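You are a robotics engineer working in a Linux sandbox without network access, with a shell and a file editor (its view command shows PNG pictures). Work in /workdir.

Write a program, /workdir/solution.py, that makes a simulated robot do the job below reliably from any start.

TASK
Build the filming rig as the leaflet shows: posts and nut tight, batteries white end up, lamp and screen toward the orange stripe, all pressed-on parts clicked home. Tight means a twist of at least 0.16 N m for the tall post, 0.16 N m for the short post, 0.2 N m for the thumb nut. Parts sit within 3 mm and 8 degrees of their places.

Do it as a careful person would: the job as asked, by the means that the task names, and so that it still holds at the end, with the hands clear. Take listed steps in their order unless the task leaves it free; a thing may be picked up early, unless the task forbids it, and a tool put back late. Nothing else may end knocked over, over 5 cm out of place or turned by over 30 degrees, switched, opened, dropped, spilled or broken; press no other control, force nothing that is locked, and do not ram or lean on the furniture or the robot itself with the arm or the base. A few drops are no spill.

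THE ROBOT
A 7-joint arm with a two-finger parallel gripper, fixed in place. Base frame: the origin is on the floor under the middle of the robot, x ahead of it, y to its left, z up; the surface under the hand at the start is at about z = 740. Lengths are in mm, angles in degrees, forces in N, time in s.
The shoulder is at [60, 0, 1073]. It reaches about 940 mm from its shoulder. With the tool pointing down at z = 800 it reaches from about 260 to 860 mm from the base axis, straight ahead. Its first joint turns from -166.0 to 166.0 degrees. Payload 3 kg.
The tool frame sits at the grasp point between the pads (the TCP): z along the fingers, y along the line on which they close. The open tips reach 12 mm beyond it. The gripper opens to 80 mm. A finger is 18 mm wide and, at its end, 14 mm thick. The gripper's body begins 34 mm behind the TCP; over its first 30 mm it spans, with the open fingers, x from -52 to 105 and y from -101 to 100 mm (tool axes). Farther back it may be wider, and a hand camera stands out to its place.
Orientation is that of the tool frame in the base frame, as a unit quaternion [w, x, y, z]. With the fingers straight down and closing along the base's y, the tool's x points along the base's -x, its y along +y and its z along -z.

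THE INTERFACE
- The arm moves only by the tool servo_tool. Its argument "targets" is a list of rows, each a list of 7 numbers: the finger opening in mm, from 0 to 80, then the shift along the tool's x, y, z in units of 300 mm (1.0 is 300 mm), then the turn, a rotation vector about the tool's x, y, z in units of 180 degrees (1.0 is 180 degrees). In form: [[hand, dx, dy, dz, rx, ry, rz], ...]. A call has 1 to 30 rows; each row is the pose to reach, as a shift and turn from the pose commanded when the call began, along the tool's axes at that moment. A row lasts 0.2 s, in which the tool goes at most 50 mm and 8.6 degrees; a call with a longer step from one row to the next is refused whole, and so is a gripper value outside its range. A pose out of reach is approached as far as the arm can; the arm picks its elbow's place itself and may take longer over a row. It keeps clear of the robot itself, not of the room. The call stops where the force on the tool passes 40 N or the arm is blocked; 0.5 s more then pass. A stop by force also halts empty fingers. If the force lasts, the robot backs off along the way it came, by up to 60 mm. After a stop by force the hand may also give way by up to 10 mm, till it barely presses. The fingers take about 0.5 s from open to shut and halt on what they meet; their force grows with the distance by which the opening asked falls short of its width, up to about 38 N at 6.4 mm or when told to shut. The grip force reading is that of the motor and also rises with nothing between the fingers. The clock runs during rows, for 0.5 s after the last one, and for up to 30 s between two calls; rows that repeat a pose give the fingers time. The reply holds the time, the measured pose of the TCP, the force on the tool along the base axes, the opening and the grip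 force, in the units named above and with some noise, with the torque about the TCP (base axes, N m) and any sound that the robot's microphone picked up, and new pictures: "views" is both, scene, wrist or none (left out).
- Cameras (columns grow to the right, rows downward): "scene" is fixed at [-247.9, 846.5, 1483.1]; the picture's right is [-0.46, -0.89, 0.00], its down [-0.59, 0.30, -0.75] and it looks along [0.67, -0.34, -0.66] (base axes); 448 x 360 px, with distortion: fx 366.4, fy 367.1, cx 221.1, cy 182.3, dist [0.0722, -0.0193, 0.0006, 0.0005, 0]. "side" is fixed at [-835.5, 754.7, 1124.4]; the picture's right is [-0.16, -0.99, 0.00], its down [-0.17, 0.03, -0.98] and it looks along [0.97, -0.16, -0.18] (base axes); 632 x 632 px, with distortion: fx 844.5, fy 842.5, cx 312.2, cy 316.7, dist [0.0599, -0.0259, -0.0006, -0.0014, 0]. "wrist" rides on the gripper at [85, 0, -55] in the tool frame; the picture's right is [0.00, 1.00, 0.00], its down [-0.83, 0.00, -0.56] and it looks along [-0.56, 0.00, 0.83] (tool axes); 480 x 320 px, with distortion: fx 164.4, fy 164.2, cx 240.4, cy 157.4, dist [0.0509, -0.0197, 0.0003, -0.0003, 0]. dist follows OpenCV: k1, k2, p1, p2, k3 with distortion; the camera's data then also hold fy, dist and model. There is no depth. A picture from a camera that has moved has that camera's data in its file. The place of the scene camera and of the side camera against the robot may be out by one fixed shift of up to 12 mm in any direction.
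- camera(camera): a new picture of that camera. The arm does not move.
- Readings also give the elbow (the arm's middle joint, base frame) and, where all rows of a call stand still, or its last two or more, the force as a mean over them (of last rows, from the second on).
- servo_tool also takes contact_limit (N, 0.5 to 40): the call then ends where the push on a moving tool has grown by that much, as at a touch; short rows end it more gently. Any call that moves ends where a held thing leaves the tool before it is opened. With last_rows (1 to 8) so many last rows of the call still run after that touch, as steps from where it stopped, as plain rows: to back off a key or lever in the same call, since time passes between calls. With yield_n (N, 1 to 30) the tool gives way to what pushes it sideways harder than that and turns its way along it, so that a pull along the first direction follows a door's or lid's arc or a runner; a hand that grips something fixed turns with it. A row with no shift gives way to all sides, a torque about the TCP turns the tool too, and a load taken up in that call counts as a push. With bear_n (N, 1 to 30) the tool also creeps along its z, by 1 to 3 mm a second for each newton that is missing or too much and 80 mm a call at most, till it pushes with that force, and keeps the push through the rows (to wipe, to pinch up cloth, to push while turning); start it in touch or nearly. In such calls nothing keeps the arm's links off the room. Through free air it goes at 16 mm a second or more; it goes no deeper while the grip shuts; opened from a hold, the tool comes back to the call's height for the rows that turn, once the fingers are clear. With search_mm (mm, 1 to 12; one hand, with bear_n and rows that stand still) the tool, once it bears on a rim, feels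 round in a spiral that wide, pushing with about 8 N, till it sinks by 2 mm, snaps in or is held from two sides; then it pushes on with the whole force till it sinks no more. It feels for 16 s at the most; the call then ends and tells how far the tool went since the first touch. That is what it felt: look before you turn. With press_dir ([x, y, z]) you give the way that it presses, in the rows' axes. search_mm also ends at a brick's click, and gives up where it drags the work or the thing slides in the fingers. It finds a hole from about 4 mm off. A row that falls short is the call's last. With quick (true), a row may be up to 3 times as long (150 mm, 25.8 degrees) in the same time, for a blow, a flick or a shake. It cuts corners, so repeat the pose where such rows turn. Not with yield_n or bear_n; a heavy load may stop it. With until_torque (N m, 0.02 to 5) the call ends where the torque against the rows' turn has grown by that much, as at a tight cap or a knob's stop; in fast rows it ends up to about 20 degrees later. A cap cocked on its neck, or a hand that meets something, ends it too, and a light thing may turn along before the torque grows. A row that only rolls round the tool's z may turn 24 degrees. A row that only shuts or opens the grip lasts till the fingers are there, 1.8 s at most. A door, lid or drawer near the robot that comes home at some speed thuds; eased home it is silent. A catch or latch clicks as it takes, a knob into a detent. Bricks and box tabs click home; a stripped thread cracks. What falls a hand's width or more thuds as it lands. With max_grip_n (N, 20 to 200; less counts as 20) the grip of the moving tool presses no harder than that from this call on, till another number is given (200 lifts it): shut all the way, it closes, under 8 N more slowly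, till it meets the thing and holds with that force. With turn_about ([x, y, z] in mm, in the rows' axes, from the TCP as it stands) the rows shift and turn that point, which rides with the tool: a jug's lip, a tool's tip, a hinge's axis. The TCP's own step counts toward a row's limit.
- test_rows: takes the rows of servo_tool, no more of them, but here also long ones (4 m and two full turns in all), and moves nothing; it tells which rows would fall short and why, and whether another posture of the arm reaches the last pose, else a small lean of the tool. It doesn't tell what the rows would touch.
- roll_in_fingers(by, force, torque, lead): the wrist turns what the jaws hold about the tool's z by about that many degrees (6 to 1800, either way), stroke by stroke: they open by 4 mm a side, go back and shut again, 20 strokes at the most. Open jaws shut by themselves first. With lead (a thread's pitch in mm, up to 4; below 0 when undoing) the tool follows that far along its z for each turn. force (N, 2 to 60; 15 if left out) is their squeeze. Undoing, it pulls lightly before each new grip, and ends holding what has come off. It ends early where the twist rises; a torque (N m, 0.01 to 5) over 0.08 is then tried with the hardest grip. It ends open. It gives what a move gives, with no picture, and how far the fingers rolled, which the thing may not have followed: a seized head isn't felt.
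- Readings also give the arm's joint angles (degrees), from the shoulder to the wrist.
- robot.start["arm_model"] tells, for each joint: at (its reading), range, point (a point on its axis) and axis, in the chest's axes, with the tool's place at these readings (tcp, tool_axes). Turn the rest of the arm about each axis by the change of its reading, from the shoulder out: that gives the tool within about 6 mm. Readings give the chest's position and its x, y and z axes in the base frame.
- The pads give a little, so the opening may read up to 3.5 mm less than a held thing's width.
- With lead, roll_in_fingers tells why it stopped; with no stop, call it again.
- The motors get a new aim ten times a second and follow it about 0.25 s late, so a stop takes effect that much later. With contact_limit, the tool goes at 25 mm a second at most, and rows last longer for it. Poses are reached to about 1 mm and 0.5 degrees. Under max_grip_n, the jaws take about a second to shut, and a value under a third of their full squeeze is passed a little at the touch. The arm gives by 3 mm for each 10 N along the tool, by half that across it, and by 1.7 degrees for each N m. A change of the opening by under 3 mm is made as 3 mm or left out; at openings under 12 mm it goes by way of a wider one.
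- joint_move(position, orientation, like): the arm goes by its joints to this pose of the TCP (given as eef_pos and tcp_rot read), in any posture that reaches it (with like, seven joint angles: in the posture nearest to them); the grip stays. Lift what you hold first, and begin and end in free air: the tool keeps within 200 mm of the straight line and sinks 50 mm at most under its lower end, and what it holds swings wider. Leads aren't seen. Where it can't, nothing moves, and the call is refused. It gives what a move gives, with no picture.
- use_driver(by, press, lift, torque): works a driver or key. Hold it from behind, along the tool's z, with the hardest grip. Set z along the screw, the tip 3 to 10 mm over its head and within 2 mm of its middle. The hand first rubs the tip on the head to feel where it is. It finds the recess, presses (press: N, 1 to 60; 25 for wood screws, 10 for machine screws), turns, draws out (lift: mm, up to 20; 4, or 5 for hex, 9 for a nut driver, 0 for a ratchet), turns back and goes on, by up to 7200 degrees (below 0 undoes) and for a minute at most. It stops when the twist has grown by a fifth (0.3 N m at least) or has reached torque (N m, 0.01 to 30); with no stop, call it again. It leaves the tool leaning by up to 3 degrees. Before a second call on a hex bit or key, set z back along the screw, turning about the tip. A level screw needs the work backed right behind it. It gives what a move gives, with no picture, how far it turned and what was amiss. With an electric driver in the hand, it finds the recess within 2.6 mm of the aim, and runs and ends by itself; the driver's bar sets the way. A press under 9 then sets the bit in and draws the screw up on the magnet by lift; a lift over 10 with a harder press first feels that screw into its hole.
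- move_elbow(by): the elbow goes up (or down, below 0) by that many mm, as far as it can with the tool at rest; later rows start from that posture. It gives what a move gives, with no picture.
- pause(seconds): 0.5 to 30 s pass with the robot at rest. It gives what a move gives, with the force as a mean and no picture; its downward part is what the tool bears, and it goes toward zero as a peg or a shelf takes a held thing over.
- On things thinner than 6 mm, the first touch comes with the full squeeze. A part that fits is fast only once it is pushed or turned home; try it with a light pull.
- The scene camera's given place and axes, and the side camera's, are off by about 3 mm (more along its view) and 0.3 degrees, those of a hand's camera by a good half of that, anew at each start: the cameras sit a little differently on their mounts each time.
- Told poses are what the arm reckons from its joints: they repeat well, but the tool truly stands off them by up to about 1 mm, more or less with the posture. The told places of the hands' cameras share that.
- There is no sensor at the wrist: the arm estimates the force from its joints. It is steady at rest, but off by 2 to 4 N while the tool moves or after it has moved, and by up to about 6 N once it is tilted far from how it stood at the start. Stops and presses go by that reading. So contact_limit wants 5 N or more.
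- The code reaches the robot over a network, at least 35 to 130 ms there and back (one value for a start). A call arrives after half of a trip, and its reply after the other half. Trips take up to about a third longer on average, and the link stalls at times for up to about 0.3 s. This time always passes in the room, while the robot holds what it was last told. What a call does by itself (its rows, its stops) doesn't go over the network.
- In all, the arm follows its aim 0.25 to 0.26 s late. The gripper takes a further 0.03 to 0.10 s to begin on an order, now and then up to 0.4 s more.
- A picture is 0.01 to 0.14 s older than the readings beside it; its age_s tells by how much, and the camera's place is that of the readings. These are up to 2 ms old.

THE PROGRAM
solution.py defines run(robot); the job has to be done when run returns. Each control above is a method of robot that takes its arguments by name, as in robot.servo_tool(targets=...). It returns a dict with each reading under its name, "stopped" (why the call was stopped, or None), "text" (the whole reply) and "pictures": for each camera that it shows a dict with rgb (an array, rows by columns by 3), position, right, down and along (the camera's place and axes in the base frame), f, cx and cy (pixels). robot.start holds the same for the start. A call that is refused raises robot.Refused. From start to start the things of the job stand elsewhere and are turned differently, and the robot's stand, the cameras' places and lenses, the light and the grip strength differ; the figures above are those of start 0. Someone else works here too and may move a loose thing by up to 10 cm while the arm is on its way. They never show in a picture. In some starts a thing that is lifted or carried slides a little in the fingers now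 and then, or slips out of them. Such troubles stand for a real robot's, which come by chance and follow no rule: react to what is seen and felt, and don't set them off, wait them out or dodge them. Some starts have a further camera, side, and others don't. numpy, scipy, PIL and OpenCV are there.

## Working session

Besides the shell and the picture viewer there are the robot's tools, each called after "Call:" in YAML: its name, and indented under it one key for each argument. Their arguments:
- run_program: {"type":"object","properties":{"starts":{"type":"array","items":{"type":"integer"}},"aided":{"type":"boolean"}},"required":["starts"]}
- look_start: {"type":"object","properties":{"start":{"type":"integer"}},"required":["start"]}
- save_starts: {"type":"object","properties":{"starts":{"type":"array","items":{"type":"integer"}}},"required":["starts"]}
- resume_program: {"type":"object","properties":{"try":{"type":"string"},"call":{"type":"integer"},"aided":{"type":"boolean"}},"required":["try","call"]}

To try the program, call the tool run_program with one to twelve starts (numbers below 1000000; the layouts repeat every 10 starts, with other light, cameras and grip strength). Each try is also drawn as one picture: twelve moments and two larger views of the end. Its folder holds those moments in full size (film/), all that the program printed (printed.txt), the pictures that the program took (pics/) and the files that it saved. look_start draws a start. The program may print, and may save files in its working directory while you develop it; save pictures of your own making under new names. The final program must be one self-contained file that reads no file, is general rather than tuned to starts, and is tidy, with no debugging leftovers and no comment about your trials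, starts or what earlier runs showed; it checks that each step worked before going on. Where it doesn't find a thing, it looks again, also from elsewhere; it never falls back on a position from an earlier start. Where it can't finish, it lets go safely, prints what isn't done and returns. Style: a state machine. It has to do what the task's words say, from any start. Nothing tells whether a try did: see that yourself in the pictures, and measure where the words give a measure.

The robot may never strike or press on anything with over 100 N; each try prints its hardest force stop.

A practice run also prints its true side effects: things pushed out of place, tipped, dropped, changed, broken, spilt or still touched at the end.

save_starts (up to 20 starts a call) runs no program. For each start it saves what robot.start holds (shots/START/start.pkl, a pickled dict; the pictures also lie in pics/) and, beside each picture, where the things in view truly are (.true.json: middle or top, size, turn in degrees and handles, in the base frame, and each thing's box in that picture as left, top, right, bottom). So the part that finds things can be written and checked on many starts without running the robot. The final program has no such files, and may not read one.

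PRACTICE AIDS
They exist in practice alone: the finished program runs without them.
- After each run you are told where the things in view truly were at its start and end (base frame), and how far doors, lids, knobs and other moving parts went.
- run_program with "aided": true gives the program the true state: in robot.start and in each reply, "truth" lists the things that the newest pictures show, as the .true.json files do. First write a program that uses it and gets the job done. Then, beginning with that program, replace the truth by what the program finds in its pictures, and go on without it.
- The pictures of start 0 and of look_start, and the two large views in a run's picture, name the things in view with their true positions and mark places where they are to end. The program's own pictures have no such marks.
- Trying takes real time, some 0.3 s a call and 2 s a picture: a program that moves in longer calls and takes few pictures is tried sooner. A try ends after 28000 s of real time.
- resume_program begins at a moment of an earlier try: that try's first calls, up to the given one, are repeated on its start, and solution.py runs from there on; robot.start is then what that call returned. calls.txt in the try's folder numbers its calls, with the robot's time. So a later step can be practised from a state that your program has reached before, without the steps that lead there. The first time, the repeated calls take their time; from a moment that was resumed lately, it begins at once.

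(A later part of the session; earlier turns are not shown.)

```bash
cd /workdir; cat src/a_geometry.py src/b_parts.py
```

```text
"""Builds the filming rig with a 7-joint arm and its hand camera.

Lengths are in mm, angles in degrees. A pose is a 4 x 4 matrix in the robot's base frame.
"""
import copy
import itertools
from collections import Counter
from dataclasses import dataclass
from enum import Enum, auto
from functools import cached_property, lru_cache

import cv2
import numpy as np
from scipy.spatial import ConvexHull
from scipy.spatial.transform import Rotation

# ---------------------------------------------------------------- geometry

X, Y, Z = np.eye(3)
DOWN = np.diag([-1.0, 1.0, -1.0])


def pose(position=(0, 0, 0), rotation=None):
    matrix = np.eye(4)
    matrix[:3, 3] = position
    if rotation is not None:
        matrix[:3, :3] = rotation
    return matrix


def turn(axis, degrees):
    return cv2.Rodrigues(np.radians(np.asarray(axis, float) * degrees))[0]


def upright(x=0, y=0, z=0, yaw=0):
    return pose((x, y, z), turn(Z, yaw))


def tool_at(position, heading, lean=0.0):
    """The hand points down with its camera behind it, seen along heading, and leans its fingers ahead."""
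    return pose(position, turn(Z, heading) @ turn(Y, -lean) @ DOWN)


def twist(vector):
    """The pose of a small shift and turn, given as six numbers."""
    return pose(vector[:3], turn(vector[3:], 1))


def inverse(matrix):
    return cv2.invert(matrix)[1]


def apply(matrix, points):
    return np.asarray(points, float) @ matrix[:3, :3].T + matrix[:3, 3]


def shifted(matrix, shift):
    return pose(shift) @ matrix


def unit(vectors):
    return vectors / np.maximum(np.linalg.norm(vectors, axis=-1, keepdims=True), 1e-9)


def wrap(angle, period=360):
    return (angle + period / 2) % period - period / 2


def direction(degrees):
    return np.array([np.cos(np.radians(degrees)), np.sin(np.radians(degrees)), 0.0])


def angle_of(vector):
    return float(np.degrees(np.arctan2(vector[1], vector[0])))


def yaw_of(matrix):
    return angle_of((matrix[0, 0] + matrix[1, 1], matrix[1, 0] - matrix[0, 1]))


def tilt_of(matrix):
    return float(np.degrees(np.arccos(np.clip(matrix[2, 2], -1, 1))))


def distance(a, b):
    return float(np.linalg.norm(a[:3, 3] - b[:3, 3]))


@dataclass(frozen=True)
class Solid:
    """A box, or a cylinder along z, with its colour. A flat one is a mark on a face."""
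    low: tuple
    high: tuple
    round: bool = False
    colour: str = "dark"
    facing: tuple = None


def box(x, y, z, colour="dark", facing=None):
    """x, y and z are ranges; a single number is a width about zero."""
    spans = [(-s / 2, s / 2) if np.isscalar(s) else s for s in (x, y, z)]
    return Solid(*zip(*spans), False, colour, facing)


def rod(diameter, z, colour="dark", at=(0, 0), facing=None):
    r = diameter / 2
    return Solid((at[0] - r, at[1] - r, z[0]), (at[0] + r, at[1] + r, z[1]), True, colour, facing)


class Shape:
    """A rigid thing made of solids, with sample points along its edges and on its faces."""

    def __init__(self, *solids, spacing=2.5):
        self.solids = solids
        self.spacing = spacing
        bodies = [s for s in solids if s.facing is None]
        low, high = np.array([s.low for s in bodies], float), np.array([s.high for s in bodies], float)
        self.middles, self.halves = (low + high) / 2, (high - low) / 2
        self.round = np.array([s.round for s in bodies])
        self.low, self.high = low.min(0), high.max(0)
        self.middle = (self.low + self.high) / 2
        self.radius = np.linalg.norm(self.high - self.low) / 2

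    @cached_property
    def edges(self):
        """Rows of point, tangent and the normals of the two faces that meet there; and each row's colour."""
        return self._by_colour(self._edges_of)

    @cached_property
    def faces(self):
        """Points on the faces, and their colours."""
        return self._by_colour(self._faces_of)

    @cached_property
    def cloud(self):
        return np.concatenate([self.edges[0][::2, 0], self.faces[0]])

    @cached_property
    def corners(self):
        return np.concatenate([self.middles + self.halves * signs for signs in itertools.product((1, -1), repeat=3)])

    @cached_property
    def tips(self):
        """The corners of the boxes, and points on the rims of the cylinders."""
        scale = np.where(self.round[:, None], (0.707, 0.707, 1), 1)
        return np.concatenate([self.middles + self.halves * scale * signs for signs in itertools.product((1, -1), repeat=3)])

    def gap(self, points):
        """The signed distance of each point from the shape."""
        offsets = np.asarray(points, float).T[:, None] - self.middles.T[..., None]
        x, y, z = np.abs(offsets) - self.halves.T[..., None]
        x[self.round], y[self.round] = np.hypot(*offsets[:2, self.round]) - self.halves[self.round, :1], -1e3
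        outside = np.sqrt(np.maximum(x, 0) ** 2 + np.maximum(y, 0) ** 2 + np.maximum(z, 0) ** 2)
        return (outside + np.minimum(np.maximum(np.maximum(x, y), z), 0)).min(0)

    def hits(self, origin, rays, shrink=0.0):
        """For each ray and solid, the multiple of the ray at which it enters; inf if it misses."""
        start, halves = origin - self.middles, self.halves - shrink
        rays = np.where(np.abs(rays) < 1e-9, 1e-9, rays)[:, None]
        first, second = (-halves - start) / rays, (halves - start) / rays
        enter, leave = np.minimum(first, second).max(2), np.maximum(first, second).min(2)
        if self.round.any():
            a = (rays[..., :2] ** 2).sum(2)
            b = (rays[..., :2] * start[:, :2]).sum(2)
            square = b * b - a * ((start[:, :2] ** 2).sum(1) - halves[:, 0] ** 2)
            root = np.sqrt(np.maximum(square, 0))
            enter = np.where(self.round, np.maximum(enter, (-b - root) / a), enter)
            leave = np.where(self.round, np.minimum(leave, (-b + root) / a), leave)
        return np.where((enter < leave) & (enter > 0), enter, np.inf)

    def hides(self, origin, points, shrink=0.25):
        return self.hits(origin, points - origin, shrink).min(1) < 1

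    def _fractions(self, length):
        count = int(np.clip(length / self.spacing + 0.37, 1, 40))
        return (np.arange(count) + 0.5) / count

    def _by_colour(self, sample):
        samples = [sample(solid) for solid in self.solids]
        return np.concatenate(samples), np.repeat([s.colour for s in self.solids], [len(s) for s in samples])

    def _edges_of(self, solid):
        middle, half = np.add(solid.low, solid.high) / 2, np.subtract(solid.high, solid.low) / 2
        found = []
        if solid.round:
            for share in self._fractions(2.5 * np.pi * half[0]):
                out = direction(360 * share)
                found += [(middle + out * half[0] + Z * half[2] * side, np.cross(Z, out), out, Z * side)
                          for side in ((1, -1) if solid.facing is None else (1,))]
        else:
            for along, (a, b) in zip(range(3), ((1, 2), (2, 0), (0, 1))):
                sides = [(1,) if half[k] == 0 else (1, -1) for k in (a, b)]
                for sa, sb in itertools.product(*sides) if half[along] else ():
                    axis, na, nb = np.eye(3)[along], np.eye(3)[a] * sa, np.eye(3)[b] * sb
                    found += [(middle + (na + nb + axis * (2 * share - 1)) * half, axis, na, nb)
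                              for share in self._fractions(2 * half[along])]
        found = np.array(found)
        if solid.facing is not None:
            found[:, 2] = found[:, 3] = solid.facing
        elif not any(s.colour != solid.colour for s in self.solids if s.facing is None and self._touch(s, solid)):
            point, _, na, nb = found.transpose(1, 0, 2)
            covered = [self.gap(point + 0.3 * (na * i + nb * j)) < 0 for i, j in ((1, -1), (-1, 1), (1, 1))]
            found = found[np.sum(covered, axis=0) % 2 == 0]
        return found

    def _faces_of(self, solid):
        middle, half = np.add(solid.low, solid.high) / 2, np.subtract(solid.high, solid.low) / 2
        areas = 4 * np.roll(half, 1) * np.roll(half, 2)
        random = np.random.default_rng(0)
        count = int(4 * np.sqrt(areas.sum()))
        spots = random.uniform(-0.8, 0.8, (count, 3))
        sides = random.choice(3, count, p=areas / areas.sum())
        spots[np.arange(count), sides] = random.choice((-1, 1), count)
        if solid.round:
            spots[:, :2] = unit(spots[:, :2]) * np.abs(spots[:, :2]).max(1, keepdims=True)
        points = middle + spots * half
        for other in self.solids:
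            if other is not solid and solid.facing is None:
                points = points[Shape(Solid(other.low, other.high, other.round)).gap(points) > 0.1]
        return points

    @staticmethod
    def _touch(a, b):
        return np.all(np.minimum(a.high, b.high) >= np.maximum(a.low, b.low))

    def outline(self, eye):
        """Points and tangents of the edges that can be seen from eye."""
        point, tangent, na, nb = self.edges[0].transpose(1, 0, 2)
        sight = unit(eye - point)
        faces = np.maximum((na * sight).sum(1), (nb * sight).sum(1)) > 0.03
        points, tangents = [point[faces]], [tangent[faces]]
        for middle, half in zip(self.middles[self.round], self.halves[self.round]):
            toward = eye[:2] - middle[:2]
            if np.hypot(*toward) > half[0] * 1.05:
                spread = np.degrees(np.arccos(half[0] / np.hypot(*toward)))
                heights = np.outer(2 * self._fractions(2 * half[2]) - 1, Z * half[2])
                for side in (spread, -spread):
                    points.append(middle + direction(angle_of(toward) + side) * half[0] + heights)
                    tangents.append(np.tile(Z, (len(heights), 1)))
        points, tangents = np.concatenate(points), np.concatenate(tangents)
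        return points, tangents, ~self.hides(eye, points)


# ---------------------------------------------------------------- the parts
# A part's frame lies at the middle of its foot; its front (stripe, screen, lip) faces -y.

UP, FRONT = (0, 0, 1), (0, -1, 0)
PLATE_TOP = 11.2
BOSS, LAMP_STUD, MIC_STUD = (0, -21.5), (-135, 10.5), (135, 10.5)

BATTERY = Shape(rod(14, (0, 36), "green"), rod(14, (36, 49), "white"), spacing=2)
SHAPES = {
    "plate": Shape(box(329.2, (-52.6, 59.8), (3, PLATE_TOP)), box(329, (-59.8, -52.6), (3, PLATE_TOP), "orange"),
                   rod(6.3, (PLATE_TOP, 23.4), "steel", LAMP_STUD), rod(6.3, (PLATE_TOP, 23.4), "steel", MIC_STUD),
                   box(12, (-27.5, -15.5), (PLATE_TOP, 21.7), "steel"), rod(6.3, (21.7, 33), "steel", BOSS)),
    "leaflet": Shape(box(423, (0, 3), (0, 305), "paper"), spacing=8),
    "block": Shape(box(170, 130, (0, 23.8), "wood"), box(168, 4, (23.8, 23.8), "any", UP),
                   box(168, (43.3, 52.7), (23.8, 23.8), "any", UP), rod(15.2, (23.8, 23.8), "any", (-60, -45), UP),
                   rod(15.2, (23.8, 23.8), "any", (-10, -45), UP)),
    "lamp": Shape(box(83.7, (-15.9, 24), (0, 75.2)), box(69.6, (-23.6, -15.9), (0, 8.5)),
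                  box((34.8, 41.85), (-23.6, -15.9), (0, 75)), box((-41.85, -34.8), (-23.6, -15.9), (0, 75)),
                  box(69.4, (-15.9, -15.9), (8.8, 71), "white", FRONT),
                  rod(15.2, (75.2, 75.2), at=(16, 8), facing=UP), rod(15.2, (75.2, 75.2), at=(-16, 8), facing=UP)),
    "cradle": Shape(box(44, (-35.4, 36), (0, 12.2)), box(44, (28.7, 36), (12.2, 83.8)),
                    box(43.6, (15, 19), (12.2, 23.2), "orange"), rod(5.8, (83.8, 95.3), "steel", (0, 32.3)),
                    box(13.4, (-25.7, -12.3), (12.2, 12.2), facing=UP)),
    "nut": Shape(rod(24.7, (0, 18.2), "gold"), spacing=2),
    "short post": Shape(rod(26.2, (0, 31.5), "red"), rod(24.4, (31.5, 34.8), "steel"), rod(11.8, (34.8, 47.8), "steel"),
                        spacing=2),
    "holder": Shape(rod(31.8, (0, 45.1), "white"), rod(23.3, (45.1, 45.1), "any", facing=UP), spacing=2),
    "cover": Shape(box(59.5, 23.4, (0, 17.8), "grey"), spacing=2),
    "windscreen": Shape(rod(38, (0, 38.5)), rod(27, (38.5, 43.5)), spacing=2),
    "clamp": Shape(box(35.7, 27.8, (8.3, 22.2)), box(35.6, (-13.8, -9.3), (0, 8.3), "orange"),
                   box(35.7, (9.8, 13.9), (0, 8.3)), rod(7.4, (22.2, 22.2), at=(0, 5.1), facing=UP), spacing=2),
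    "tall post": Shape(rod(26.2, (0, 56.5), "any"), rod(24.4, (56.5, 59.8), "steel"), rod(11.8, (59.8, 72.8), "steel"),
                       spacing=2),
    "left battery": BATTERY,
    "right battery": BATTERY,
    "filter": Shape(box(76, 3.2, (0, 68), "amber"), box(25.5, 3.2, (68, 73.4), "amber"),
                    box(25.5, 12, (73.4, 88), "amber")),
    "phone": Shape(box(146, 8.2, (0, 70.5), "teal"), box(140, (-4.1, -4.1), (3, 67.5), "any", FRONT)),
    "microphone": Shape(rod(19.8, (0, 72), "any"), rod(16, (72, 94)), rod(10, (94, 98.2)), spacing=2),
}
ROUND = {name for name, shape in SHAPES.items() if shape.round.all()}
LEANING = pose((0, 0, 4), turn(X, -30))  # how the leaflet stands
IN_BLOCK = {"left battery": upright(-60, -45, 6), "right battery": upright(-10, -45, 6),
            "microphone": upright(50, -45, 6), "filter": upright(0, 0, 6), "phone": upright(0, 48, 6)}
LOOSE = [name for name in SHAPES if name not in IN_BLOCK]  # what stands on the table at first


@dataclass(frozen=True)
class Grip:
    """Where the pads go, the width between them, and the axis along which they close (None: any level one)."""
    point: tuple
    width: float
    across: str = None
    force: float = 200
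    squash: float = 3.5

    @property
    def opening(self):
        return min(self.width + 13, 80)

    def fits(self, width):
        return self.width - self.squash < width < self.width + 2.5

    def grasps(self, leans):
        """Poses of the tool in the part's frame."""
        headings = {None: range(0, 360, 15), "x": (90, 270), "y": (0, 180)}[self.across]
        return [tool_at(self.point, heading, lean) for heading in headings for lean in leans]


@dataclass(frozen=True)
class Step:
    """How a part joins its base. Heights count from its seat: it meets the base at entry and sinks freely to rest."""
    base: str
    seat: tuple
    joint: str
    entry: float
    rest: float
    grips: tuple
    shy: tuple = (0, 0, 0)  # keeps the part off its base on the way down to the entry


BATTERY_GRIPS = (Grip((0, 0, 49), 14),)
STEPS = {  # in the leaflet's order
    "tall post": Step("plate", (*LAMP_STUD, PLATE_TOP), "screw", 12.2, 4, (Grip((0, 0, 47), 25.6),)),
    "short post": Step("plate", (*MIC_STUD, PLATE_TOP), "screw", 12.2, 4, (Grip((0, 0, 23), 25.6),)),
    "cradle": Step("plate", (0, -2.5, PLATE_TOP), "slot", 22, 0,
                   (Grip((0, 32.3, 72), 44, "x"), Grip((0, 32.3, 73), 7.3, "y"))),
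    "nut": Step("plate", (*BOSS, 23.3), "screw", 9.8, 6, (Grip((0, 0, 15.5), 24.7), Grip((0, 0, 17.5), 24.7))),
    "lamp": Step("tall post", (0, -4.3, 59.5), "snap", 13.5, 3, (Grip((0, 4.3, 56), 39.9, "y"),)),
    "holder": Step("short post", (0, 0, 34.5), "snap", 13, 6, (Grip((0, 0, 32), 31.8),)),
    "left battery": Step("lamp", (-16, 8, 37), "slot", 38, 3.5, BATTERY_GRIPS),
    "right battery": Step("lamp", (16, 8, 37), "slot", 38, 3.5, BATTERY_GRIPS),
    "filter": Step("lamp", (0, -18, 6), "slot", 69, 0, (Grip((0, 0, 84), 25.5, "x"), Grip((0, 0, 84), 12, "y"))),
    "cover": Step("lamp", (0, 8, 75.3), "snap", 11, 2, (Grip((0, 0, 15), 59.5, "x"), Grip((0, 0, 17.5), 59.5, "x"),
                                                        Grip((0, 0, 17.5), 23.4, "y"))),
    "phone": Step("cradle", (0, 24, 12), "slot", 11.5, 0, (Grip((-37, 0, 59), 8.2, "y"), Grip((37, 0, 59), 8.2, "y")),
                  shy=(0, -4, 0)),
    "microphone": Step("holder", (0, 0, 19), "slot", 26, 0, (Grip((0, 0, 86), 16),)),
    "windscreen": Step("microphone", (0, 0, 72), "snap", 26, 2, (Grip((0, 0, 29), 38, force=20, squash=18),)),
    "clamp": Step("cradle", (0, 27.1, 76.3), "snap", 11, 3, (Grip((0, 0, 17), 27.8, "y"), Grip((0, 3.5, 21), 35.7, "x"))),
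}
STUD_GRIPS = {"tall post": Grip((*LAMP_STUD, 28), 6.3), "short post": Grip((*MIC_STUD, 28), 6.3)}
NEAR_GRIPS = {"lamp": [Grip((x, -32.5, z), 7, "x") for x in (-38.3, 38.3) for z in (40, 55)],
              "cradle": [Grip((0, y, 18), 44, "x") for y in (0, -22)]}  # to draw a part by that is too far to lift
PUSH_GRIPS = [Grip((x, -82, 19), width, "x") for x, width in ((0, 67), (20, 50), (-20, 50))]
```

```bash
cd /workdir; cat src/c_vision.py src/d_search.py
```

```text
# ---------------------------------------------------------------- fitting shapes to pictures

ON_TABLE = (15, 15, 0, 0, 0, 15)
TABLE_HEIGHT = 740.0

# For each colour: its hue, its saturation, its brightness against the table's, and how far any grey passes for it.
COLOURS = {"dark": (None, None, (-1, 0.62), 0.45), "grey": (None, (0.05, 1), (0.68, 1.35), 0.3),
           "white": (None, (-1, 0.08), (0.7, 9), 0.3), "steel": (None, None, (0.6, 9), 0.3),
           "paper": (None, (-1, 0.1), (0.55, 9), 0.6), "red": ((-30, 9), (0.42, 2), None, 0),
           "orange": ((12, 30), (0.45, 2), (0.55, 9), 0), "wood": ((5, 31), (0.25, 0.64), (-1, 0.85), 0),
           "amber": ((27, 38), (0.5, 2), None, 0), "gold": ((37, 68), (0.28, 2), None, 0),
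           "green": ((100, 148), (0.3, 2), None, 0), "teal": ((150, 198), (0.3, 2), None, 0)}


def within(values, span, softness):
    """How far each value lies in the span, from 0 to 1."""
    if span is None:
        return 1.0
    return np.clip(np.minimum(values - span[0], span[1] - values) / softness + 0.5, 0, 1)


def gripper_shape(opening):
    half = opening / 2
    fingers = [box(width, sorted((side * (half + inner), side * (half + outer))), height)
               for side in (1, -1) for width, inner, outer, height in ((22, -2, 16, (-10, 14)), (24, 3, 26, (-36, -10)))]
    return Shape(*fingers, box(42, 206, (-110, -33)), spacing=200)


def quaternion_matrix(wxyz):
    return Rotation.from_quat(np.roll(wxyz, -1)).as_matrix()


def tool_pose(reading):
    return pose(reading["eef_pos"], quaternion_matrix(reading["tcp_rot"]))


class View:
    """A picture with its camera. mount corrects the camera's told place; tint is the table's hue and saturation."""

    def __init__(self, reading, mount, tint=None, camera="wrist"):
        picture = reading["pictures"][camera]
        axes = np.array([picture["right"], picture["down"], picture["along"]], float).T
        self.told = pose(picture["position"], Rotation.from_matrix(axes).as_matrix())
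        self.mount = mount
        self.tool = tool_pose(reading)
        self.lens = np.array([[picture["f"], 0, picture["cx"]], [0, picture.get("fy", picture["f"]), picture["cy"]],
                              [0, 0, 1]])
        self.distortion = np.array(picture.get("dist", np.zeros(5)), float)
        self.light = cv2.GaussianBlur((np.asarray(picture["rgb"], np.float32) / 255) ** 2, (0, 0), 0.7)
        self.height, self.width = self.light.shape[:2]
        self.blockers = [(gripper_shape(reading["width"]), self.tool)]
        self.tint = tint or self._main_tint()

    def _main_tint(self):
        hue, saturation, _ = cv2.split(cv2.cvtColor(np.sqrt(self.light), cv2.COLOR_RGB2HSV))
        counts, steps = np.histogram(hue, 36, (0, 360), weights=saturation * (saturation > 0.25))
        chosen = (np.abs(wrap(hue - steps[counts.argmax()] - 5)) < 15) & (saturation > 0.25)
        return float(np.median(hue[chosen])), float(np.median(saturation[chosen]))

    @cached_property
    def colours(self):
        """For the table and for each colour, how well each pixel fits it."""
        hue, saturation, value = cv2.split(cv2.cvtColor(np.sqrt(self.light), cv2.COLOR_RGB2HSV))
        tinted = within(wrap(hue - self.tint[0]), (-20, 20), 10)
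        table = tinted * within(saturation / self.tint[1], (0.7, 9), 0.25)
        value /= np.median(value[table > 0.5]) if (table > 0.5).sum() > 500 else 0.6
        table *= within(value, (0.45, 9), 0.15)
        grey = np.maximum(within(saturation, (-1, 0.24), 0.1), tinted) * (1 - table)
        fits = {"table": table}
        for name, (hues, saturations, values, leniency) in COLOURS.items():
            fit = within(saturation, saturations, 0.06) * within(value, values, 0.2)
            fits[name] = fit * within(wrap(hue - 120) + 120, hues, 6) if hues else grey * np.maximum(fit, leniency)
        return fits

    @cached_property
    def open_pixels(self):
        """1 where the gripper does not hide the room."""
        columns, rows = np.meshgrid(np.arange(1.5, self.width, 4), np.arange(1.5, self.height, 4))
        (shape, place), = self.blockers
        rays = self.rays(np.c_[columns.ravel(), rows.ravel()]) @ place[:3, :3]
        free = np.isinf(shape.hits(apply(inverse(place), self.camera[:3, 3]), rays).min(1))
        return cv2.resize(free.reshape(rows.shape).astype(np.float32), (self.width, self.height))

    @property
    def camera(self):
        return self.told @ self.mount

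    def pixels(self, seen):
        """The pixels of points given in the camera's frame."""
        x, y = np.clip(seen[:, :2] / np.maximum(seen[:, 2:], 1), -2, 2).T
        k1, k2, p1, p2, k3 = self.distortion
        r = x * x + y * y
        scale = 1 + r * (k1 + r * (k2 + r * k3))
        bent = np.c_[x * scale + 2 * p1 * x * y + p2 * (r + 2 * x * x), y * scale + p1 * (r + 2 * y * y) + 2 * p2 * x * y]
        return bent * np.diag(self.lens)[:2] + self.lens[:2, 2]

    def project(self, points, blockers=(), border=5):
        """The pixels of points in the base frame, and which of them are in sight."""
        camera = self.camera
        seen = apply(inverse(camera), points)
        pixels = self.pixels(seen)
        visible = (seen[:, 2] > 20) & (np.hypot(seen[:, 0], seen[:, 1]) < 1.7 * seen[:, 2])
        visible &= np.all((pixels > border) & (pixels < (self.width - 1 - border, self.height - 1 - border)), axis=1)
        visible[visible] = self.at(self.open_pixels, pixels[visible]) > 0.8
        for shape, place in blockers:
            toward = apply(place, shape.middle) - camera[:3, 3]
            aside = np.linalg.norm(np.cross(unit(points - camera[:3, 3]), toward), axis=1)
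            doubtful = visible & (aside < shape.radius)
            if doubtful.any():
                back = inverse(place)
                visible[doubtful] = ~shape.hides(apply(back, camera[:3, 3]), apply(back, points[doubtful]))
        return pixels, visible

    def cover(self, things):
        """1 at the pixels that these things take up."""
        mask = np.zeros((self.height, self.width), np.uint8)
        for shape, place in things:
            seen = apply(inverse(self.camera) @ place, shape.cloud)
            if (seen[:, 2] > 20).sum() > 2:
                cv2.fillConvexPoly(mask, cv2.convexHull(self.pixels(seen[seen[:, 2] > 20]).astype(np.int32)), 1)
        return mask

    def rays(self, pixels):
        flat = cv2.undistortPoints(np.asarray(pixels, float).reshape(-1, 1, 2), self.lens, self.distortion)
        return unit(np.c_[flat.reshape(-1, 2), np.ones(len(flat))] @ self.camera[:3, :3].T)

    @staticmethod
    def at(image, pixels):
        return image[(pixels[:, 1] + 0.5).astype(int), (pixels[:, 0] + 0.5).astype(int)]

    def sample(self, image, pixels, method=cv2.INTER_LINEAR):
        """The image's values at a two-dimensional array of pixels."""
        pixels = pixels.astype(np.float32)
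        return cv2.remap(image, pixels[..., 0], pixels[..., 1], method, borderMode=cv2.BORDER_REPLICATE)

    def match_edges(self, shape, place, reach, blockers=()):
        """Looks, up to reach pixels to each side, for the picture's edge at each visible edge point.

        Gives the points, how the edge moves with each (pixels per mm), the offsets found and their weights.
        """
        camera = self.camera
        points, tangents, clear = shape.outline(apply(inverse(place), camera[:3, 3]))
        points, tangents = apply(place, points[clear]), tangents[clear] @ place[:3, :3].T
        pixels, visible = self.project(points, blockers)
        if visible.sum() < 3:
            return np.zeros((0, 3)), np.zeros((0, 3)), np.zeros(0), np.zeros((0, 2))
        points, tangents, pixels = points[visible], tangents[visible], pixels[visible]
        back = inverse(camera)
        slopes = np.stack([self.pixels(apply(back, points + 0.1 * axis)) - pixels for axis in (X, Y, Z)], 2) * 10
        along = np.einsum("nij,nj->ni", slopes, tangents)
        density = np.clip(np.linalg.norm(along, axis=1) * shape.spacing / 2, 0, 1)
        along = unit(along)
        across = along[:, ::-1] * (-1, 1)
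        steps = np.arange(-reach - 1, reach + 1.01, 0.5)
        line = pixels[:, None] + across[:, None] * steps[:, None]
        profile = np.mean([self.sample(self.light, line + along[:, None] * k, cv2.INTER_CUBIC) for k in (-1, 0, 1)], 0)
        slope = np.linalg.norm(profile[:, 2:] - profile[:, :-2], axis=2)
        contrast = np.linalg.norm(np.sqrt(np.abs(profile[:, 2:])) - np.sqrt(np.abs(profile[:, :-2])), axis=2) * 255
        peaks = (slope[:, 1:-1] >= slope[:, :-2]) & (slope[:, 1:-1] > slope[:, 2:])
        merit = peaks * np.sqrt(contrast[:, 1:-1]) * np.exp(-(steps[2:-2] / reach) ** 2)
        rows, best = np.arange(len(points)), merit.argmax(1) + 1
        before, top, after = (slope[rows, best + k] for k in (-1, 0, 1))
        offsets = steps[best + 1] + 0.25 * np.clip((before - after) / np.minimum(before - 2 * top + after, -1e-9), -1, 1)
        strength = (merit.max(1) > 0) * np.clip((contrast[rows, best] - 4) / 10, 0, 1)
        return points, np.einsum("ni,nij->nj", across, slopes), offsets, np.c_[strength * density, density]


def twist_slopes(points, slopes, frame):
    """How far the edges move for a small shift and turn of their points in frame."""
    slopes, points = slopes @ frame[:3, :3], apply(inverse(frame), points)
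    return np.c_[slopes, np.radians(np.cross(points, slopes))]


def robust_solve(slopes, offsets, weights, freedom, start, scale):
    """Least squares that ignores outliers, with a prior of width freedom about -start."""
    prior = np.diag(1 / np.maximum(freedom, 1e-5) ** 2)
    step = np.zeros(len(freedom))
    for round_ in range(6):
        trusted = weights / (1 + ((offsets - slopes @ step) / (scale * (3 if round_ == 0 else 1))) ** 2)
        normal = slopes.T @ (slopes * trusted[:, None]) + prior
        step = np.linalg.solve(normal, slopes.T @ (trusted * offsets) - prior @ start)
    return step


@dataclass
class Fit:
    motion: np.ndarray  # takes the assumed places to the fitted ones
    support: float  # the share of the visible edges that the pictures confirm
    seen: float  # how many edge points were in sight
    colour: float  # how well the faces show their colours

    @property
    def evidence(self):
        return self.support * self.colour * min(self.seen / 15, 1)


def each_with_others(things, blockers):
    return [(shape, place, [*blockers, *things[:k], *things[k + 1:]]) for k, (shape, place) in enumerate(things)]


def fit_things(things, views, frame, freedom, blockers=(), reaches=(5, 3, 2, 1.5)):
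    """Moves things, a list of (shape, place), as one body until their edges lie on those of the pictures.

    freedom is how far they may be off in the shifts and turns of frame.
    """
    total, freedom = np.zeros(6), np.array(freedom, float)
    for reach in reaches:
        moved = frame @ twist(total)
        standing = [(shape, moved @ inverse(frame) @ place) for shape, place in things]
        matches = [view.match_edges(shape, place, reach, others)
                   for view in views for shape, place, others in each_with_others(standing, blockers)]
        points, slopes, offsets, weights = (np.concatenate(column) for column in zip(*matches))
        if not weights[:, 1].any():
            return Fit(np.eye(4), 0, 0, 0)
        slopes = twist_slopes(points, slopes, pose(moved[:3, 3], frame[:3, :3]))
        step = robust_solve(slopes, offsets, weights[:, 0], freedom, total, 0.3 * reach)
        total += step
    confirmed, seen = weights[np.abs(offsets - slopes @ step) < 0.8, 0].sum(), weights[:, 1].sum()
    return Fit(frame @ twist(total) @ inverse(frame), confirmed / seen, seen, colour_match(standing, views, blockers))


def colour_match(things, views, blockers=(), colour=None):
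    """How well the pictures show the things' own colours, or the given one, on their faces; from 0 to 1."""
    found = {}
    for view, (shape, place, others) in itertools.product(views, each_with_others(things, blockers)):
        points, colours = shape.faces
        pixels, visible = view.project(apply(place, points), others)
        visible[visible] = ~shape.hides(apply(inverse(place), view.camera[:3, 3]), points[visible], 0.05)
        for own in set(colours[visible]) - {"any"}:
            found.setdefault(own, []).extend(view.at(view.colours[colour or own], pixels[visible & (colours == own)]))
    weights = np.sqrt([len(fits) for fits in found.values()])
    return float(np.average([np.mean(fits) for fits in found.values()], weights=weights)) if found else 0.0


def calibrate(views, things, blockers=()):
    """Finds the camera's true mount and the table's height along with the places of things that stand on it.

    things is a list of (shape, place). The views get the mount; it is returned with the new places.
    """
    freedom = np.r_[3, 3, 3, 0.25, 0.25, 0.25, 10, np.tile((10, 10, 10), len(things))]
    total, told = np.zeros(len(freedom)), views[0].mount
    for reach in (5, 4, 3, 2, 1.5, 1.5, None):
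        mount = told @ twist(total[:6])
        places = [shifted(upright(*place[:3, 3], yaw) @ pose(rotation=place[:3, :3]), (x, y, total[6]))
                  for (_, place), (x, y, yaw) in zip(things, total[7:].reshape(-1, 3))]
        for view in views:
            view.mount = mount
        if reach is None:
            return mount, places
        rows, standing = [], [(shape, place) for (shape, _), place in zip(things, places)]
        for view, (k, (shape, place, others)) in itertools.product(views, enumerate(each_with_others(standing, blockers))):
            points, slopes, offsets, weights = view.match_edges(shape, place, reach, others)
            own, row = twist_slopes(points, slopes, pose(place[:3, 3])), np.zeros((len(points), len(freedom)))
            row[:, :6], row[:, 6] = -twist_slopes(points, slopes, view.camera), own[:, 2]
            row[:, 7 + 3 * k:10 + 3 * k] = own[:, (0, 1, 5)]
            rows.append((row, offsets, weights[:, 0]))
        total += robust_solve(*(np.concatenate(column) for column in zip(*rows)), freedom, total, 0.3 * reach)


# ---------------------------------------------------------------- searching the table


class Volume:
    """The colours that several pictures show, on average, at the cells of a grid above a part of the table.

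    The pixels of known things count as showing no colour.
    """
    STEPS, LAYERS = np.array([4.0, 4.0, 6.0]), 18

    def __init__(self, views, known, low, high, table, wanted):
        self.origin = np.array([low[0], low[1], table])
        self.size = tuple((np.subtract(high, low)[:2] // self.STEPS[:2] + 1).astype(int))
        self.floor = self.origin + np.indices((*self.size, 1)).reshape(3, -1).T * self.STEPS
        self.wanted = wanted(self.floor)
        columns = np.flatnonzero(self.wanted)
        names = list(views[0].colours)
        means = np.zeros((len(names), self.LAYERS, len(self.floor)), np.float32)
        covers = [view.cover(known) for view in views]
        for layer in range(self.LAYERS):
            cells = self.floor[columns] + Z * (2 + layer * self.STEPS[2])
            sums, weights = np.zeros((len(names), len(cells))), np.full(len(cells), 0.1)
            for view, cover in zip(views, covers):
                pixels, visible = view.project(cells, border=1)
                pixels = pixels[visible]
                weight = np.minimum(250 / np.linalg.norm(cells[visible] - view.camera[:3, 3], axis=1), 1) ** 2
                new = 1 - view.at(cover, pixels)
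                sums[:, visible] += np.array([view.at(view.colours[name], pixels) for name in names]) * weight * new
                weights[visible] += weight * (0.3 + 0.7 * new)
            means[:, layer, columns] = sums / weights
        self.colours = dict(zip(names, means.reshape(len(names), self.LAYERS, *self.size)))

    def _means(self, colour, patterns):
        """For each pattern of offsets and each cell of the floor, the mean of a colour at those offsets."""
        cells = np.rint((patterns - 2 * Z) / self.STEPS).astype(int)
        margin = np.abs(cells[..., :2]).max()
        padded = np.pad(self.colours[colour], ((0, 0), (margin, margin), (margin, margin)))
        totals = np.zeros((len(patterns), *self.size), np.float32)
        for total, offsets in zip(totals, cells + (margin, margin, 0)):
            for x, y, layer in offsets:
                total += padded[np.clip(layer, 0, self.LAYERS - 1), x:x + self.size[0], y:y + self.size[1]]
        return totals / patterns.shape[1]

    def likely_places(self, shape, rest, yaws):
        """The places on the table where the shape's colours best fill its edges and end at them, best first."""
        rows, colours = shape.edges
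        point, outward = rows[:, 0], rows[:, 2] + rows[:, 3]
        inner = apply(rest, point - np.minimum(2.5, shape.halves.min(0)) * outward)
        outer = apply(rest, point + 6 * outward)
        usable = outer[:, 2] < self.STEPS[2] * (self.LAYERS - 1)
        scores, shares = 0, 0
        for colour in sorted(set(colours[usable]) - {"any"}):
            chosen = np.flatnonzero(usable & (colours == colour))
            share = np.sqrt(len(chosen))
            chosen = np.random.default_rng(0).permutation(chosen)[:70]
            filled, beyond = (self._means(colour, np.array([side[chosen] @ turn(Z, yaw).T for yaw in yaws]))
                              for side in (inner, outer))
            scores, shares = scores + share * (filled - 0.8 * beyond), shares + share
        scores = np.where(self.wanted.reshape(self.size), scores / shares, -1)
        while scores.max() > 0.03:
            k, x, y = np.unravel_index(scores.argmax(), scores.shape)
            yield upright(*(self.origin + (x, y, 0) * self.STEPS), yaws[k]) @ rest
            alike = np.abs(wrap(np.array(yaws) - yaws[k])) < 50
            scores[alike, max(x - 6, 0):x + 7, max(y - 6, 0):y + 7] = -1
```

```bash
cd /workdir; cat src/e_arm.py src/f_bench.py
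```

```text
# ---------------------------------------------------------------- the arm

UPPER_ARM, FOREARM, WRIST_OFFSET, WRIST_TO_TCP = 326.6, 392.8, 88.0, 207.0
LEAD = 1.15  # how far the threads advance in a turn
ROLL_RANGE = (-106, 196)  # the heading, counted from the way out from the shoulder, that the last joint allows


class Trouble(Exception):
    """A step did not work."""


def attitude(tool):
    """Splits the tool's orientation into a heading and a swing (a level rotation vector) away from straight down."""
    axis = np.cross(-Z, tool[:3, 2])
    swing = unit(axis) * np.degrees(np.arctan2(np.linalg.norm(axis), -tool[2, 2]))
    return yaw_of(turn(swing, -1) @ tool[:3, :3] @ DOWN), swing


def line(start, goal, step=40.0, turn_step=8.0, count=None):
    """Poses on the straight way from start to goal."""
    spin = Rotation.from_matrix(goal[:3, :3] @ start[:3, :3].T).as_rotvec(degrees=True)
    count = count or max(1, int(np.ceil(max(distance(start, goal) / step, np.linalg.norm(spin) / turn_step))))
    return [pose(start[:3, 3] + (goal[:3, 3] - start[:3, 3]) * k / count, turn(spin, k / count) @ start[:3, :3])
            for k in range(1, count + 1)]


def backed(tool, length):
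    """The pose drawn back along the fingers."""
    return tool @ pose((0, 0, -length))


def raised(matrix, height):
    return shifted(matrix, Z * height)


class Arm:
    """Moves the robot by poses in the base frame and keeps its newest reading."""

    def __init__(self, robot):
        self.robot = robot
        self.reading = robot.start
        self.aim = self.tool
        self.opening = min(80.0, robot.start["width"])
        self.shoulder = np.array(robot.start["chest position"]) + np.array(robot.start["chest axes"])[0] * 60
        self.snaps = 0

    @property
    def tool(self):
        return tool_pose(self.reading)

    @property
    def width(self):
        return self.reading["width"]

    @property
    def force(self):
        return np.array(self.reading.get("mean force", self.reading["contact_force"]), float)

    def bearing(self, point):
        return angle_of(np.asarray(point)[:2] - self.shoulder[:2])

    def radius(self, point):
        return float(np.hypot(*(np.asarray(point)[:2] - self.shoulder[:2])))

    def roll(self, tool):
        return wrap(attitude(tool)[0] - self.bearing(tool[:3, 3]) - 45) + 45

    def wrist(self, tool):
        flange = tool[:3, 3] - WRIST_TO_TCP * tool[:3, 2]
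        home = self.shoulder - flange
        return flange + WRIST_OFFSET * unit(home - (home @ tool[:3, 2]) * tool[:3, 2])

    def spare_reach(self, tool):
        """How much farther the arm could stretch at this pose; below zero if it cannot take it."""
        stretch = np.linalg.norm(self.wrist(tool) - self.shoulder)
        roll = self.roll(tool)
        return min(UPPER_ARM + FOREARM - stretch, stretch - 270, 3 * (roll - ROLL_RANGE[0]), 3 * (ROLL_RANGE[1] - roll))

    def spare_upright(self, point):
        """How much farther the arm could stretch with the hand pointing down at this point."""
        rise = point[2] + WRIST_TO_TCP - self.shoulder[2]
        return UPPER_ARM + FOREARM - np.hypot(self.radius(point) - WRIST_OFFSET, rise)

    def sweep(self, start, goal):
        """Poses from start to goal, round the shoulder, that roll the way the last joint allows."""
        first, last = (np.r_[self.radius(t[:3, 3]), self.bearing(t[:3, 3]), t[2, 3], self.roll(t),
                             turn(Z, -self.bearing(t[:3, 3])) @ attitude(t)[1]] for t in (start, goal))
        change = last - first
        turning = abs(change[1] + change[3]) + np.linalg.norm(change[4:]) + abs(change[1]) * np.linalg.norm(last[4:]) / 57
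        count = max(1, int(np.ceil(max(distance(start, goal) / 35, turning / 7.5))))
        poses = []
        for k in range(1, count + 1):
            radius, bearing, height, roll, *swing = first + change * k / count
            position = np.r_[(self.shoulder + direction(bearing) * radius)[:2], height]
            poses.append(pose(position, turn(Z, bearing) @ turn(swing, 1) @ turn(Z, roll) @ DOWN))
        return poses

    def within_reach(self, tool):
        """The pose, drawn in toward the shoulder if the arm is too short for it."""
        excess = np.linalg.norm(self.wrist(tool) - self.shoulder) - (UPPER_ARM + FOREARM - 3)
        return shifted(tool, -direction(self.bearing(tool[:3, 3])) * max(1.1 * excess, 0))

    def call(self, name, **arguments):
        self.reading = getattr(self.robot, name)(**arguments)
        self.reading.get("heard") and log("HEARD", self.reading["heard"])  #dev
        self.snaps += any(sound in str(self.reading.get("heard")) for sound in ("snap", "click"))
        return self.reading["stopped"]

    def follow(self, poses, opening=None, **options):
        """Goes through the poses; gives the reason if it was stopped."""
        if opening is not None:
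            self.opening = float(np.clip(opening, 0, 80))
        steps = [step for start, goal in zip([self.aim, *poses], poses) for step in line(start, goal, 45, 8.3)]
        while steps:
            relative = [inverse(self.aim) @ step for step in steps[:30]]
            spins = Rotation.from_matrix([r[:3, :3] for r in relative]).as_rotvec() / np.pi
            count = next((k for k, spin in enumerate(spins) if np.linalg.norm(spin) > 0.9), len(spins))
            rows = [[self.opening, *(r[:3, 3] / 300).tolist(), *s.tolist()] for r, s in zip(relative[:count], spins)]
            stopped = self.call("servo_tool", targets=rows, **options)
            if not stopped and "out of reach" in self.reading["text"]:
                stopped = "out of reach"
            if stopped or "bear_n" in options:
                self.aim = self.tool
                return stopped
            self.aim, steps = steps[count - 1], steps[count:]
        return None

    def fly(self, poses, opening=None):
        """Goes through free air, where the measured pose also corrects the reckoned aim."""
        stopped = self.follow([*poses, poses[-1]], opening)
        if stopped:
            raise Trouble("the arm was stopped on its way: " + stopped)
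        self.aim = line(self.aim, self.tool, count=2)[0]

    def settle(self, goal):
        """Comes to a pose in free air as closely as the readings tell."""
        for _ in range(4):
            self.fly(line(self.aim, goal, 8))
            if distance(self.tool, goal) < 0.3:
                break

    def creep(self, goal, step=3.0):
        """Goes slowly to goal or until it meets something; gives the distance that is left."""
        for _ in range(4):
            before = self.tool
            stopped = self.follow(line(self.aim, goal, step), contact_limit=7)
            if not stopped or distance(before, self.tool) < 2:
                break
        return distance(self.tool, goal)

    def hold(self, rows=1, opening=None, **options):
        return self.follow([self.aim] * rows, opening, **options)

    def shut(self, force):
        self.hold(1, 0, max_grip_n=force)

    def search(self, width):
        """Bears down lightly and feels round for the way in."""
        self.hold(5, bear_n=8, search_mm=width, press_dir=(self.aim[:3, :3].T @ -Z).tolist())

    def wind(self, degrees):
        """One stroke of screwing down, which leaves the fingers open; tells whether the part came to its seat."""
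        stopped = self.call("roll_in_fingers", by=float(degrees), force=30, torque=0.22, lead=LEAD)
        self.aim, self.opening = self.tool, min(self.width, 80)
        if "hold nothing" in str(stopped):
            raise Trouble("there was nothing to screw down")
        return "twist" in str(stopped)

    def tighten(self):
        """Twists on with a grip that slips before the thread would strip; gives the torque that was borne."""
        self.shut(35)
        torques = []
        for _ in range(8):
            self.follow([self.aim @ upright(yaw=2)])
            torques.append(-self.reading["moment"][2] * self.tool[2, 2])
        log("tighten", np.round(torques, 2), self.reading["gripper_force"])  #dev
        return float(np.mean(sorted(torques)[3:]))


# ---------------------------------------------------------------- what is known of the bench

NEAR = 25.0  # gaps wider than this do not matter


@lru_cache(None)
def hand_shape(opening):
    """The fingers, the gripper's body, the camera and the wrist, in the tool's frame."""
    half = opening / 2
    fingers = [box(width, sorted((side * half, side * (half + thickness))), height) for side in (1, -1)
               for width, thickness, height in ((18, 14, (-8, 12)), (20, 19, (-22, -8)), (21, 25, (-34, -22)))]
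    body = box(42, 204, (-70, -34)), box(64, 204, (-110, -70)), box((-53, -20), 34, (-84, -44))
    camera = box((77, 109), 28, (-86, -48)), box((20, 56), 12, (-106, -79)), box((56, 78), 12, (-94, -70))
    wrist = rod(90, (-265, -108)), box((0, 72), (-72, 0), (-148, -108))
    return Shape(*fingers, *body, *camera, *wrist, spacing=200)


def gap_between(shape, places, other, other_place):
    """The narrowest gap between a shape at these places and another one, as far as it is under NEAR."""
    between = np.linalg.inv(places) @ other_place
    middles = between[:, :3, :3] @ other.middle + between[:, :3, 3]
    between = between[shape.gap(middles) < other.radius + NEAR]
    gap = NEAR
    for solid, points, poses in ((other, shape.tips, np.linalg.inv(between)), (shape, other.cloud, between)):
        x, y, z = inside = np.hstack(poses[:, :3, :3] @ points.T + poses[:, :3, 3:]) if len(poses) else np.zeros((3, 0))
        low, high = solid.low - gap, solid.high + gap
        near = (x > low[0]) & (x < high[0]) & (y > low[1]) & (y < high[1]) & (z > low[2]) & (z < high[2])
        gap = solid.gap(inside.T[near]).min(initial=gap)
    return gap


class Bench:
    """The table, the room round it, and the places of the things."""
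    CELL, SPAN = 6, 200

    def __init__(self, shoulder):
        self.shoulder = shoulder
        self.table = TABLE_HEIGHT
        self.places = {}
        self.bases = dict.fromkeys(IN_BLOCK, "block")  # what each thing sits in or on, if not the table
        self.missing = {name: {name: np.eye(4)} for name in LOOSE}  # each with the poses of all that it carries
        self.missing["block"].update(IN_BLOCK)
        self.cells = (np.indices((2 * self.SPAN, 2 * self.SPAN, 1)).reshape(3, -1).T - (self.SPAN, self.SPAN, 0)) * self.CELL
        self.bare = np.zeros((2 * self.SPAN, 2 * self.SPAN), np.uint8)
        self.walls = None

    def note(self, view):
        """Marks where the picture shows bare table. The room is taken to hold that and the way to the shoulder."""
        pixels, visible = view.project(self.cells + Z * self.table)
        visible[visible] = view.at(view.colours["table"], pixels[visible]) > 0.7
        self.bare |= cv2.morphologyEx(visible.reshape(self.bare.shape).astype(np.uint8), cv2.MORPH_OPEN, np.ones((3, 3)))
        count, labels, sizes, _ = cv2.connectedComponentsWithStats(self.bare)
        if count > 1:
            table = self.cells[labels.ravel() == 1 + sizes[1:, cv2.CC_STAT_AREA].argmax(), :2]
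            corners = cv2.convexHull(np.float32([*table, self.shoulder[:2]]))
            self.walls = ConvexHull(corners[:, 0]).equations

    def room_gap(self, points):
        """How far each point lies inside the room."""
        return -(points[:, :2] @ self.walls[:, :2].T + self.walls[:, 2]).max(1)

    def is_bare(self, points):
        x, y = np.clip(np.rint(points[:, :2] / self.CELL).astype(int) + self.SPAN, 0, 2 * self.SPAN - 1).T
        return self.bare[x, y] > 0

    def group(self, name):
        """The thing and all that it carries."""
        return [name, *(member for rider, base in self.bases.items() if base == name for member in self.group(rider))]

    def root(self, name):
        return self.root(self.bases[name]) if name in self.bases else name

    def things(self, names):
        return [(SHAPES[name], self.places[name]) for name in names]

    def others(self, names):
        return self.things(name for name in self.places if name not in names)

    def put(self, name, place, base=None):
        self.forget(name)
        self.places[name] = place
        if base:
            self.bases[name] = base

    def forget(self, name):
        self.places.pop(name, None)
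        self.bases.pop(name, None)

    def lose(self, name):
        back = inverse(self.places[name])
        self.missing[name] = {member: back @ self.places.pop(member) for member in self.group(name)}

    def regain(self, name, place):
        self.places.update({member: place @ inside for member, inside in self.missing.pop(name).items()})

    def move(self, name, motion):
        for member in self.group(name):
            self.places[member] = motion @ self.places[member]

    def seat(self, name):
        return self.places[STEPS[name].base] @ pose(STEPS[name].seat)

    def gaps(self, shape, places, ignore=()):
        """The narrowest gap that a shape at these places leaves to each thing near it, and to the walls."""
        gaps = {"wall": min(self.room_gap(apply(place, shape.corners)).min() for place in places)}
        middles = np.array([apply(place, shape.middle) for place in places])
        for name, own_place in self.places.items():
            apart = np.linalg.norm(middles - apply(own_place, SHAPES[name].middle), axis=1).min()
            if name not in ignore and apart < shape.radius + SHAPES[name].radius + NEAR:
                gaps[name] = gap_between(shape, places, SHAPES[name], own_place)
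        return gaps

    def hand_gaps(self, tools, opening, ignore=()):
        hand = hand_shape(round(opening))
        lowest = min(apply(tool, hand.corners)[:, 2].min() for tool in tools)
        return {**self.gaps(hand, tools, ignore), "table": lowest - self.table}


# ---------------------------------------------------------------- moving about

CAMERA = np.array([85.0, 0, -55])  # the hand camera's place in the tool's frame
SIGHT = np.array([-0.5, 0, 0.866])  # a line of sight from it that passes clear of the fingers


class Pilot:
    """Takes the hand, and what it holds, from place to place over the things on the bench."""
    MARGIN = 16

    def __init__(self, arm, bench):
        self.arm, self.bench = arm, bench
        self.load = None  # the name of the held part and its pose in the tool's frame

    def clearance(self, tools, opening):
        gaps = self.bench.hand_gaps(tools, opening)
        gaps["wall"] += self.MARGIN
        if self.load:
            name, held = self.load
            places = [tool @ held for tool in tools]
            gaps["load"] = min(self.bench.gaps(SHAPES[name], places).values())
            gaps["table"] = min(gaps["table"], *(apply(place, SHAPES[name].corners)[:, 2].min() - self.bench.table
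                                                 for place in places))
        return min(gaps.values())

    def route(self, goal, opening):
        """Straight up, across at the lowest clear height, and straight down."""
        arm, start = self.arm, self.arm.aim
        for height in np.arange(min(start[2, 3], goal[2, 3]), self.bench.table + 420, 15):
            first, last = (arm.within_reach(raised(tool, max(height - tool[2, 3], 0))) for tool in (start, goal))
            across = [arm.within_reach(tool) for tool in arm.sweep(first, last)]
            if all(self.clearance([tool], opening) >= self.MARGIN for tool in (first, *across)):
                return [*line(start, first, 30), first, *across, last, *line(last, goal, 20)]
        raise Trouble("no clear way was found")

    def travel(self, goal, opening=None):
        width = self.arm.width if opening is None else max(opening, self.arm.width)
        self.arm.fly(self.route(goal, width), opening)

    def viewpoints(self, target, size, count, ignore=()):
        """Poses that show a thing of this size from different sides."""
        bearing, blockers = self.arm.bearing(target), self.bench.others(ignore)
        options = itertools.product((0, 45, -45, 85, -85, 135, 180), (0, 18, 35), (1, 1.3, 1.7, 2.3))
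        chosen = {}
        for roll, lean, scale in sorted(options, key=lambda o: abs(o[0]) / 150 + o[1] / 40 + o[2]):
            tool = tool_at(target, bearing + roll, lean) @ pose(-CAMERA - SIGHT * scale * max(125, 1.2 * size))
            eye = apply(tool, CAMERA)
            if (all(abs(roll - taken) > 40 for taken in chosen) and self.arm.spare_reach(tool) > 8
                    and not any(shape.hides(*np.split(apply(inverse(place), [eye, target]), 2))[0] for shape, place in blockers)
                    and self.clearance([tool], 80) >= self.MARGIN):
                chosen[roll] = tool
                if len(chosen) == count:
                    break
        return sorted(chosen.values(), key=lambda tool: abs(self.arm.roll(tool) - self.arm.roll(self.arm.aim)))
```

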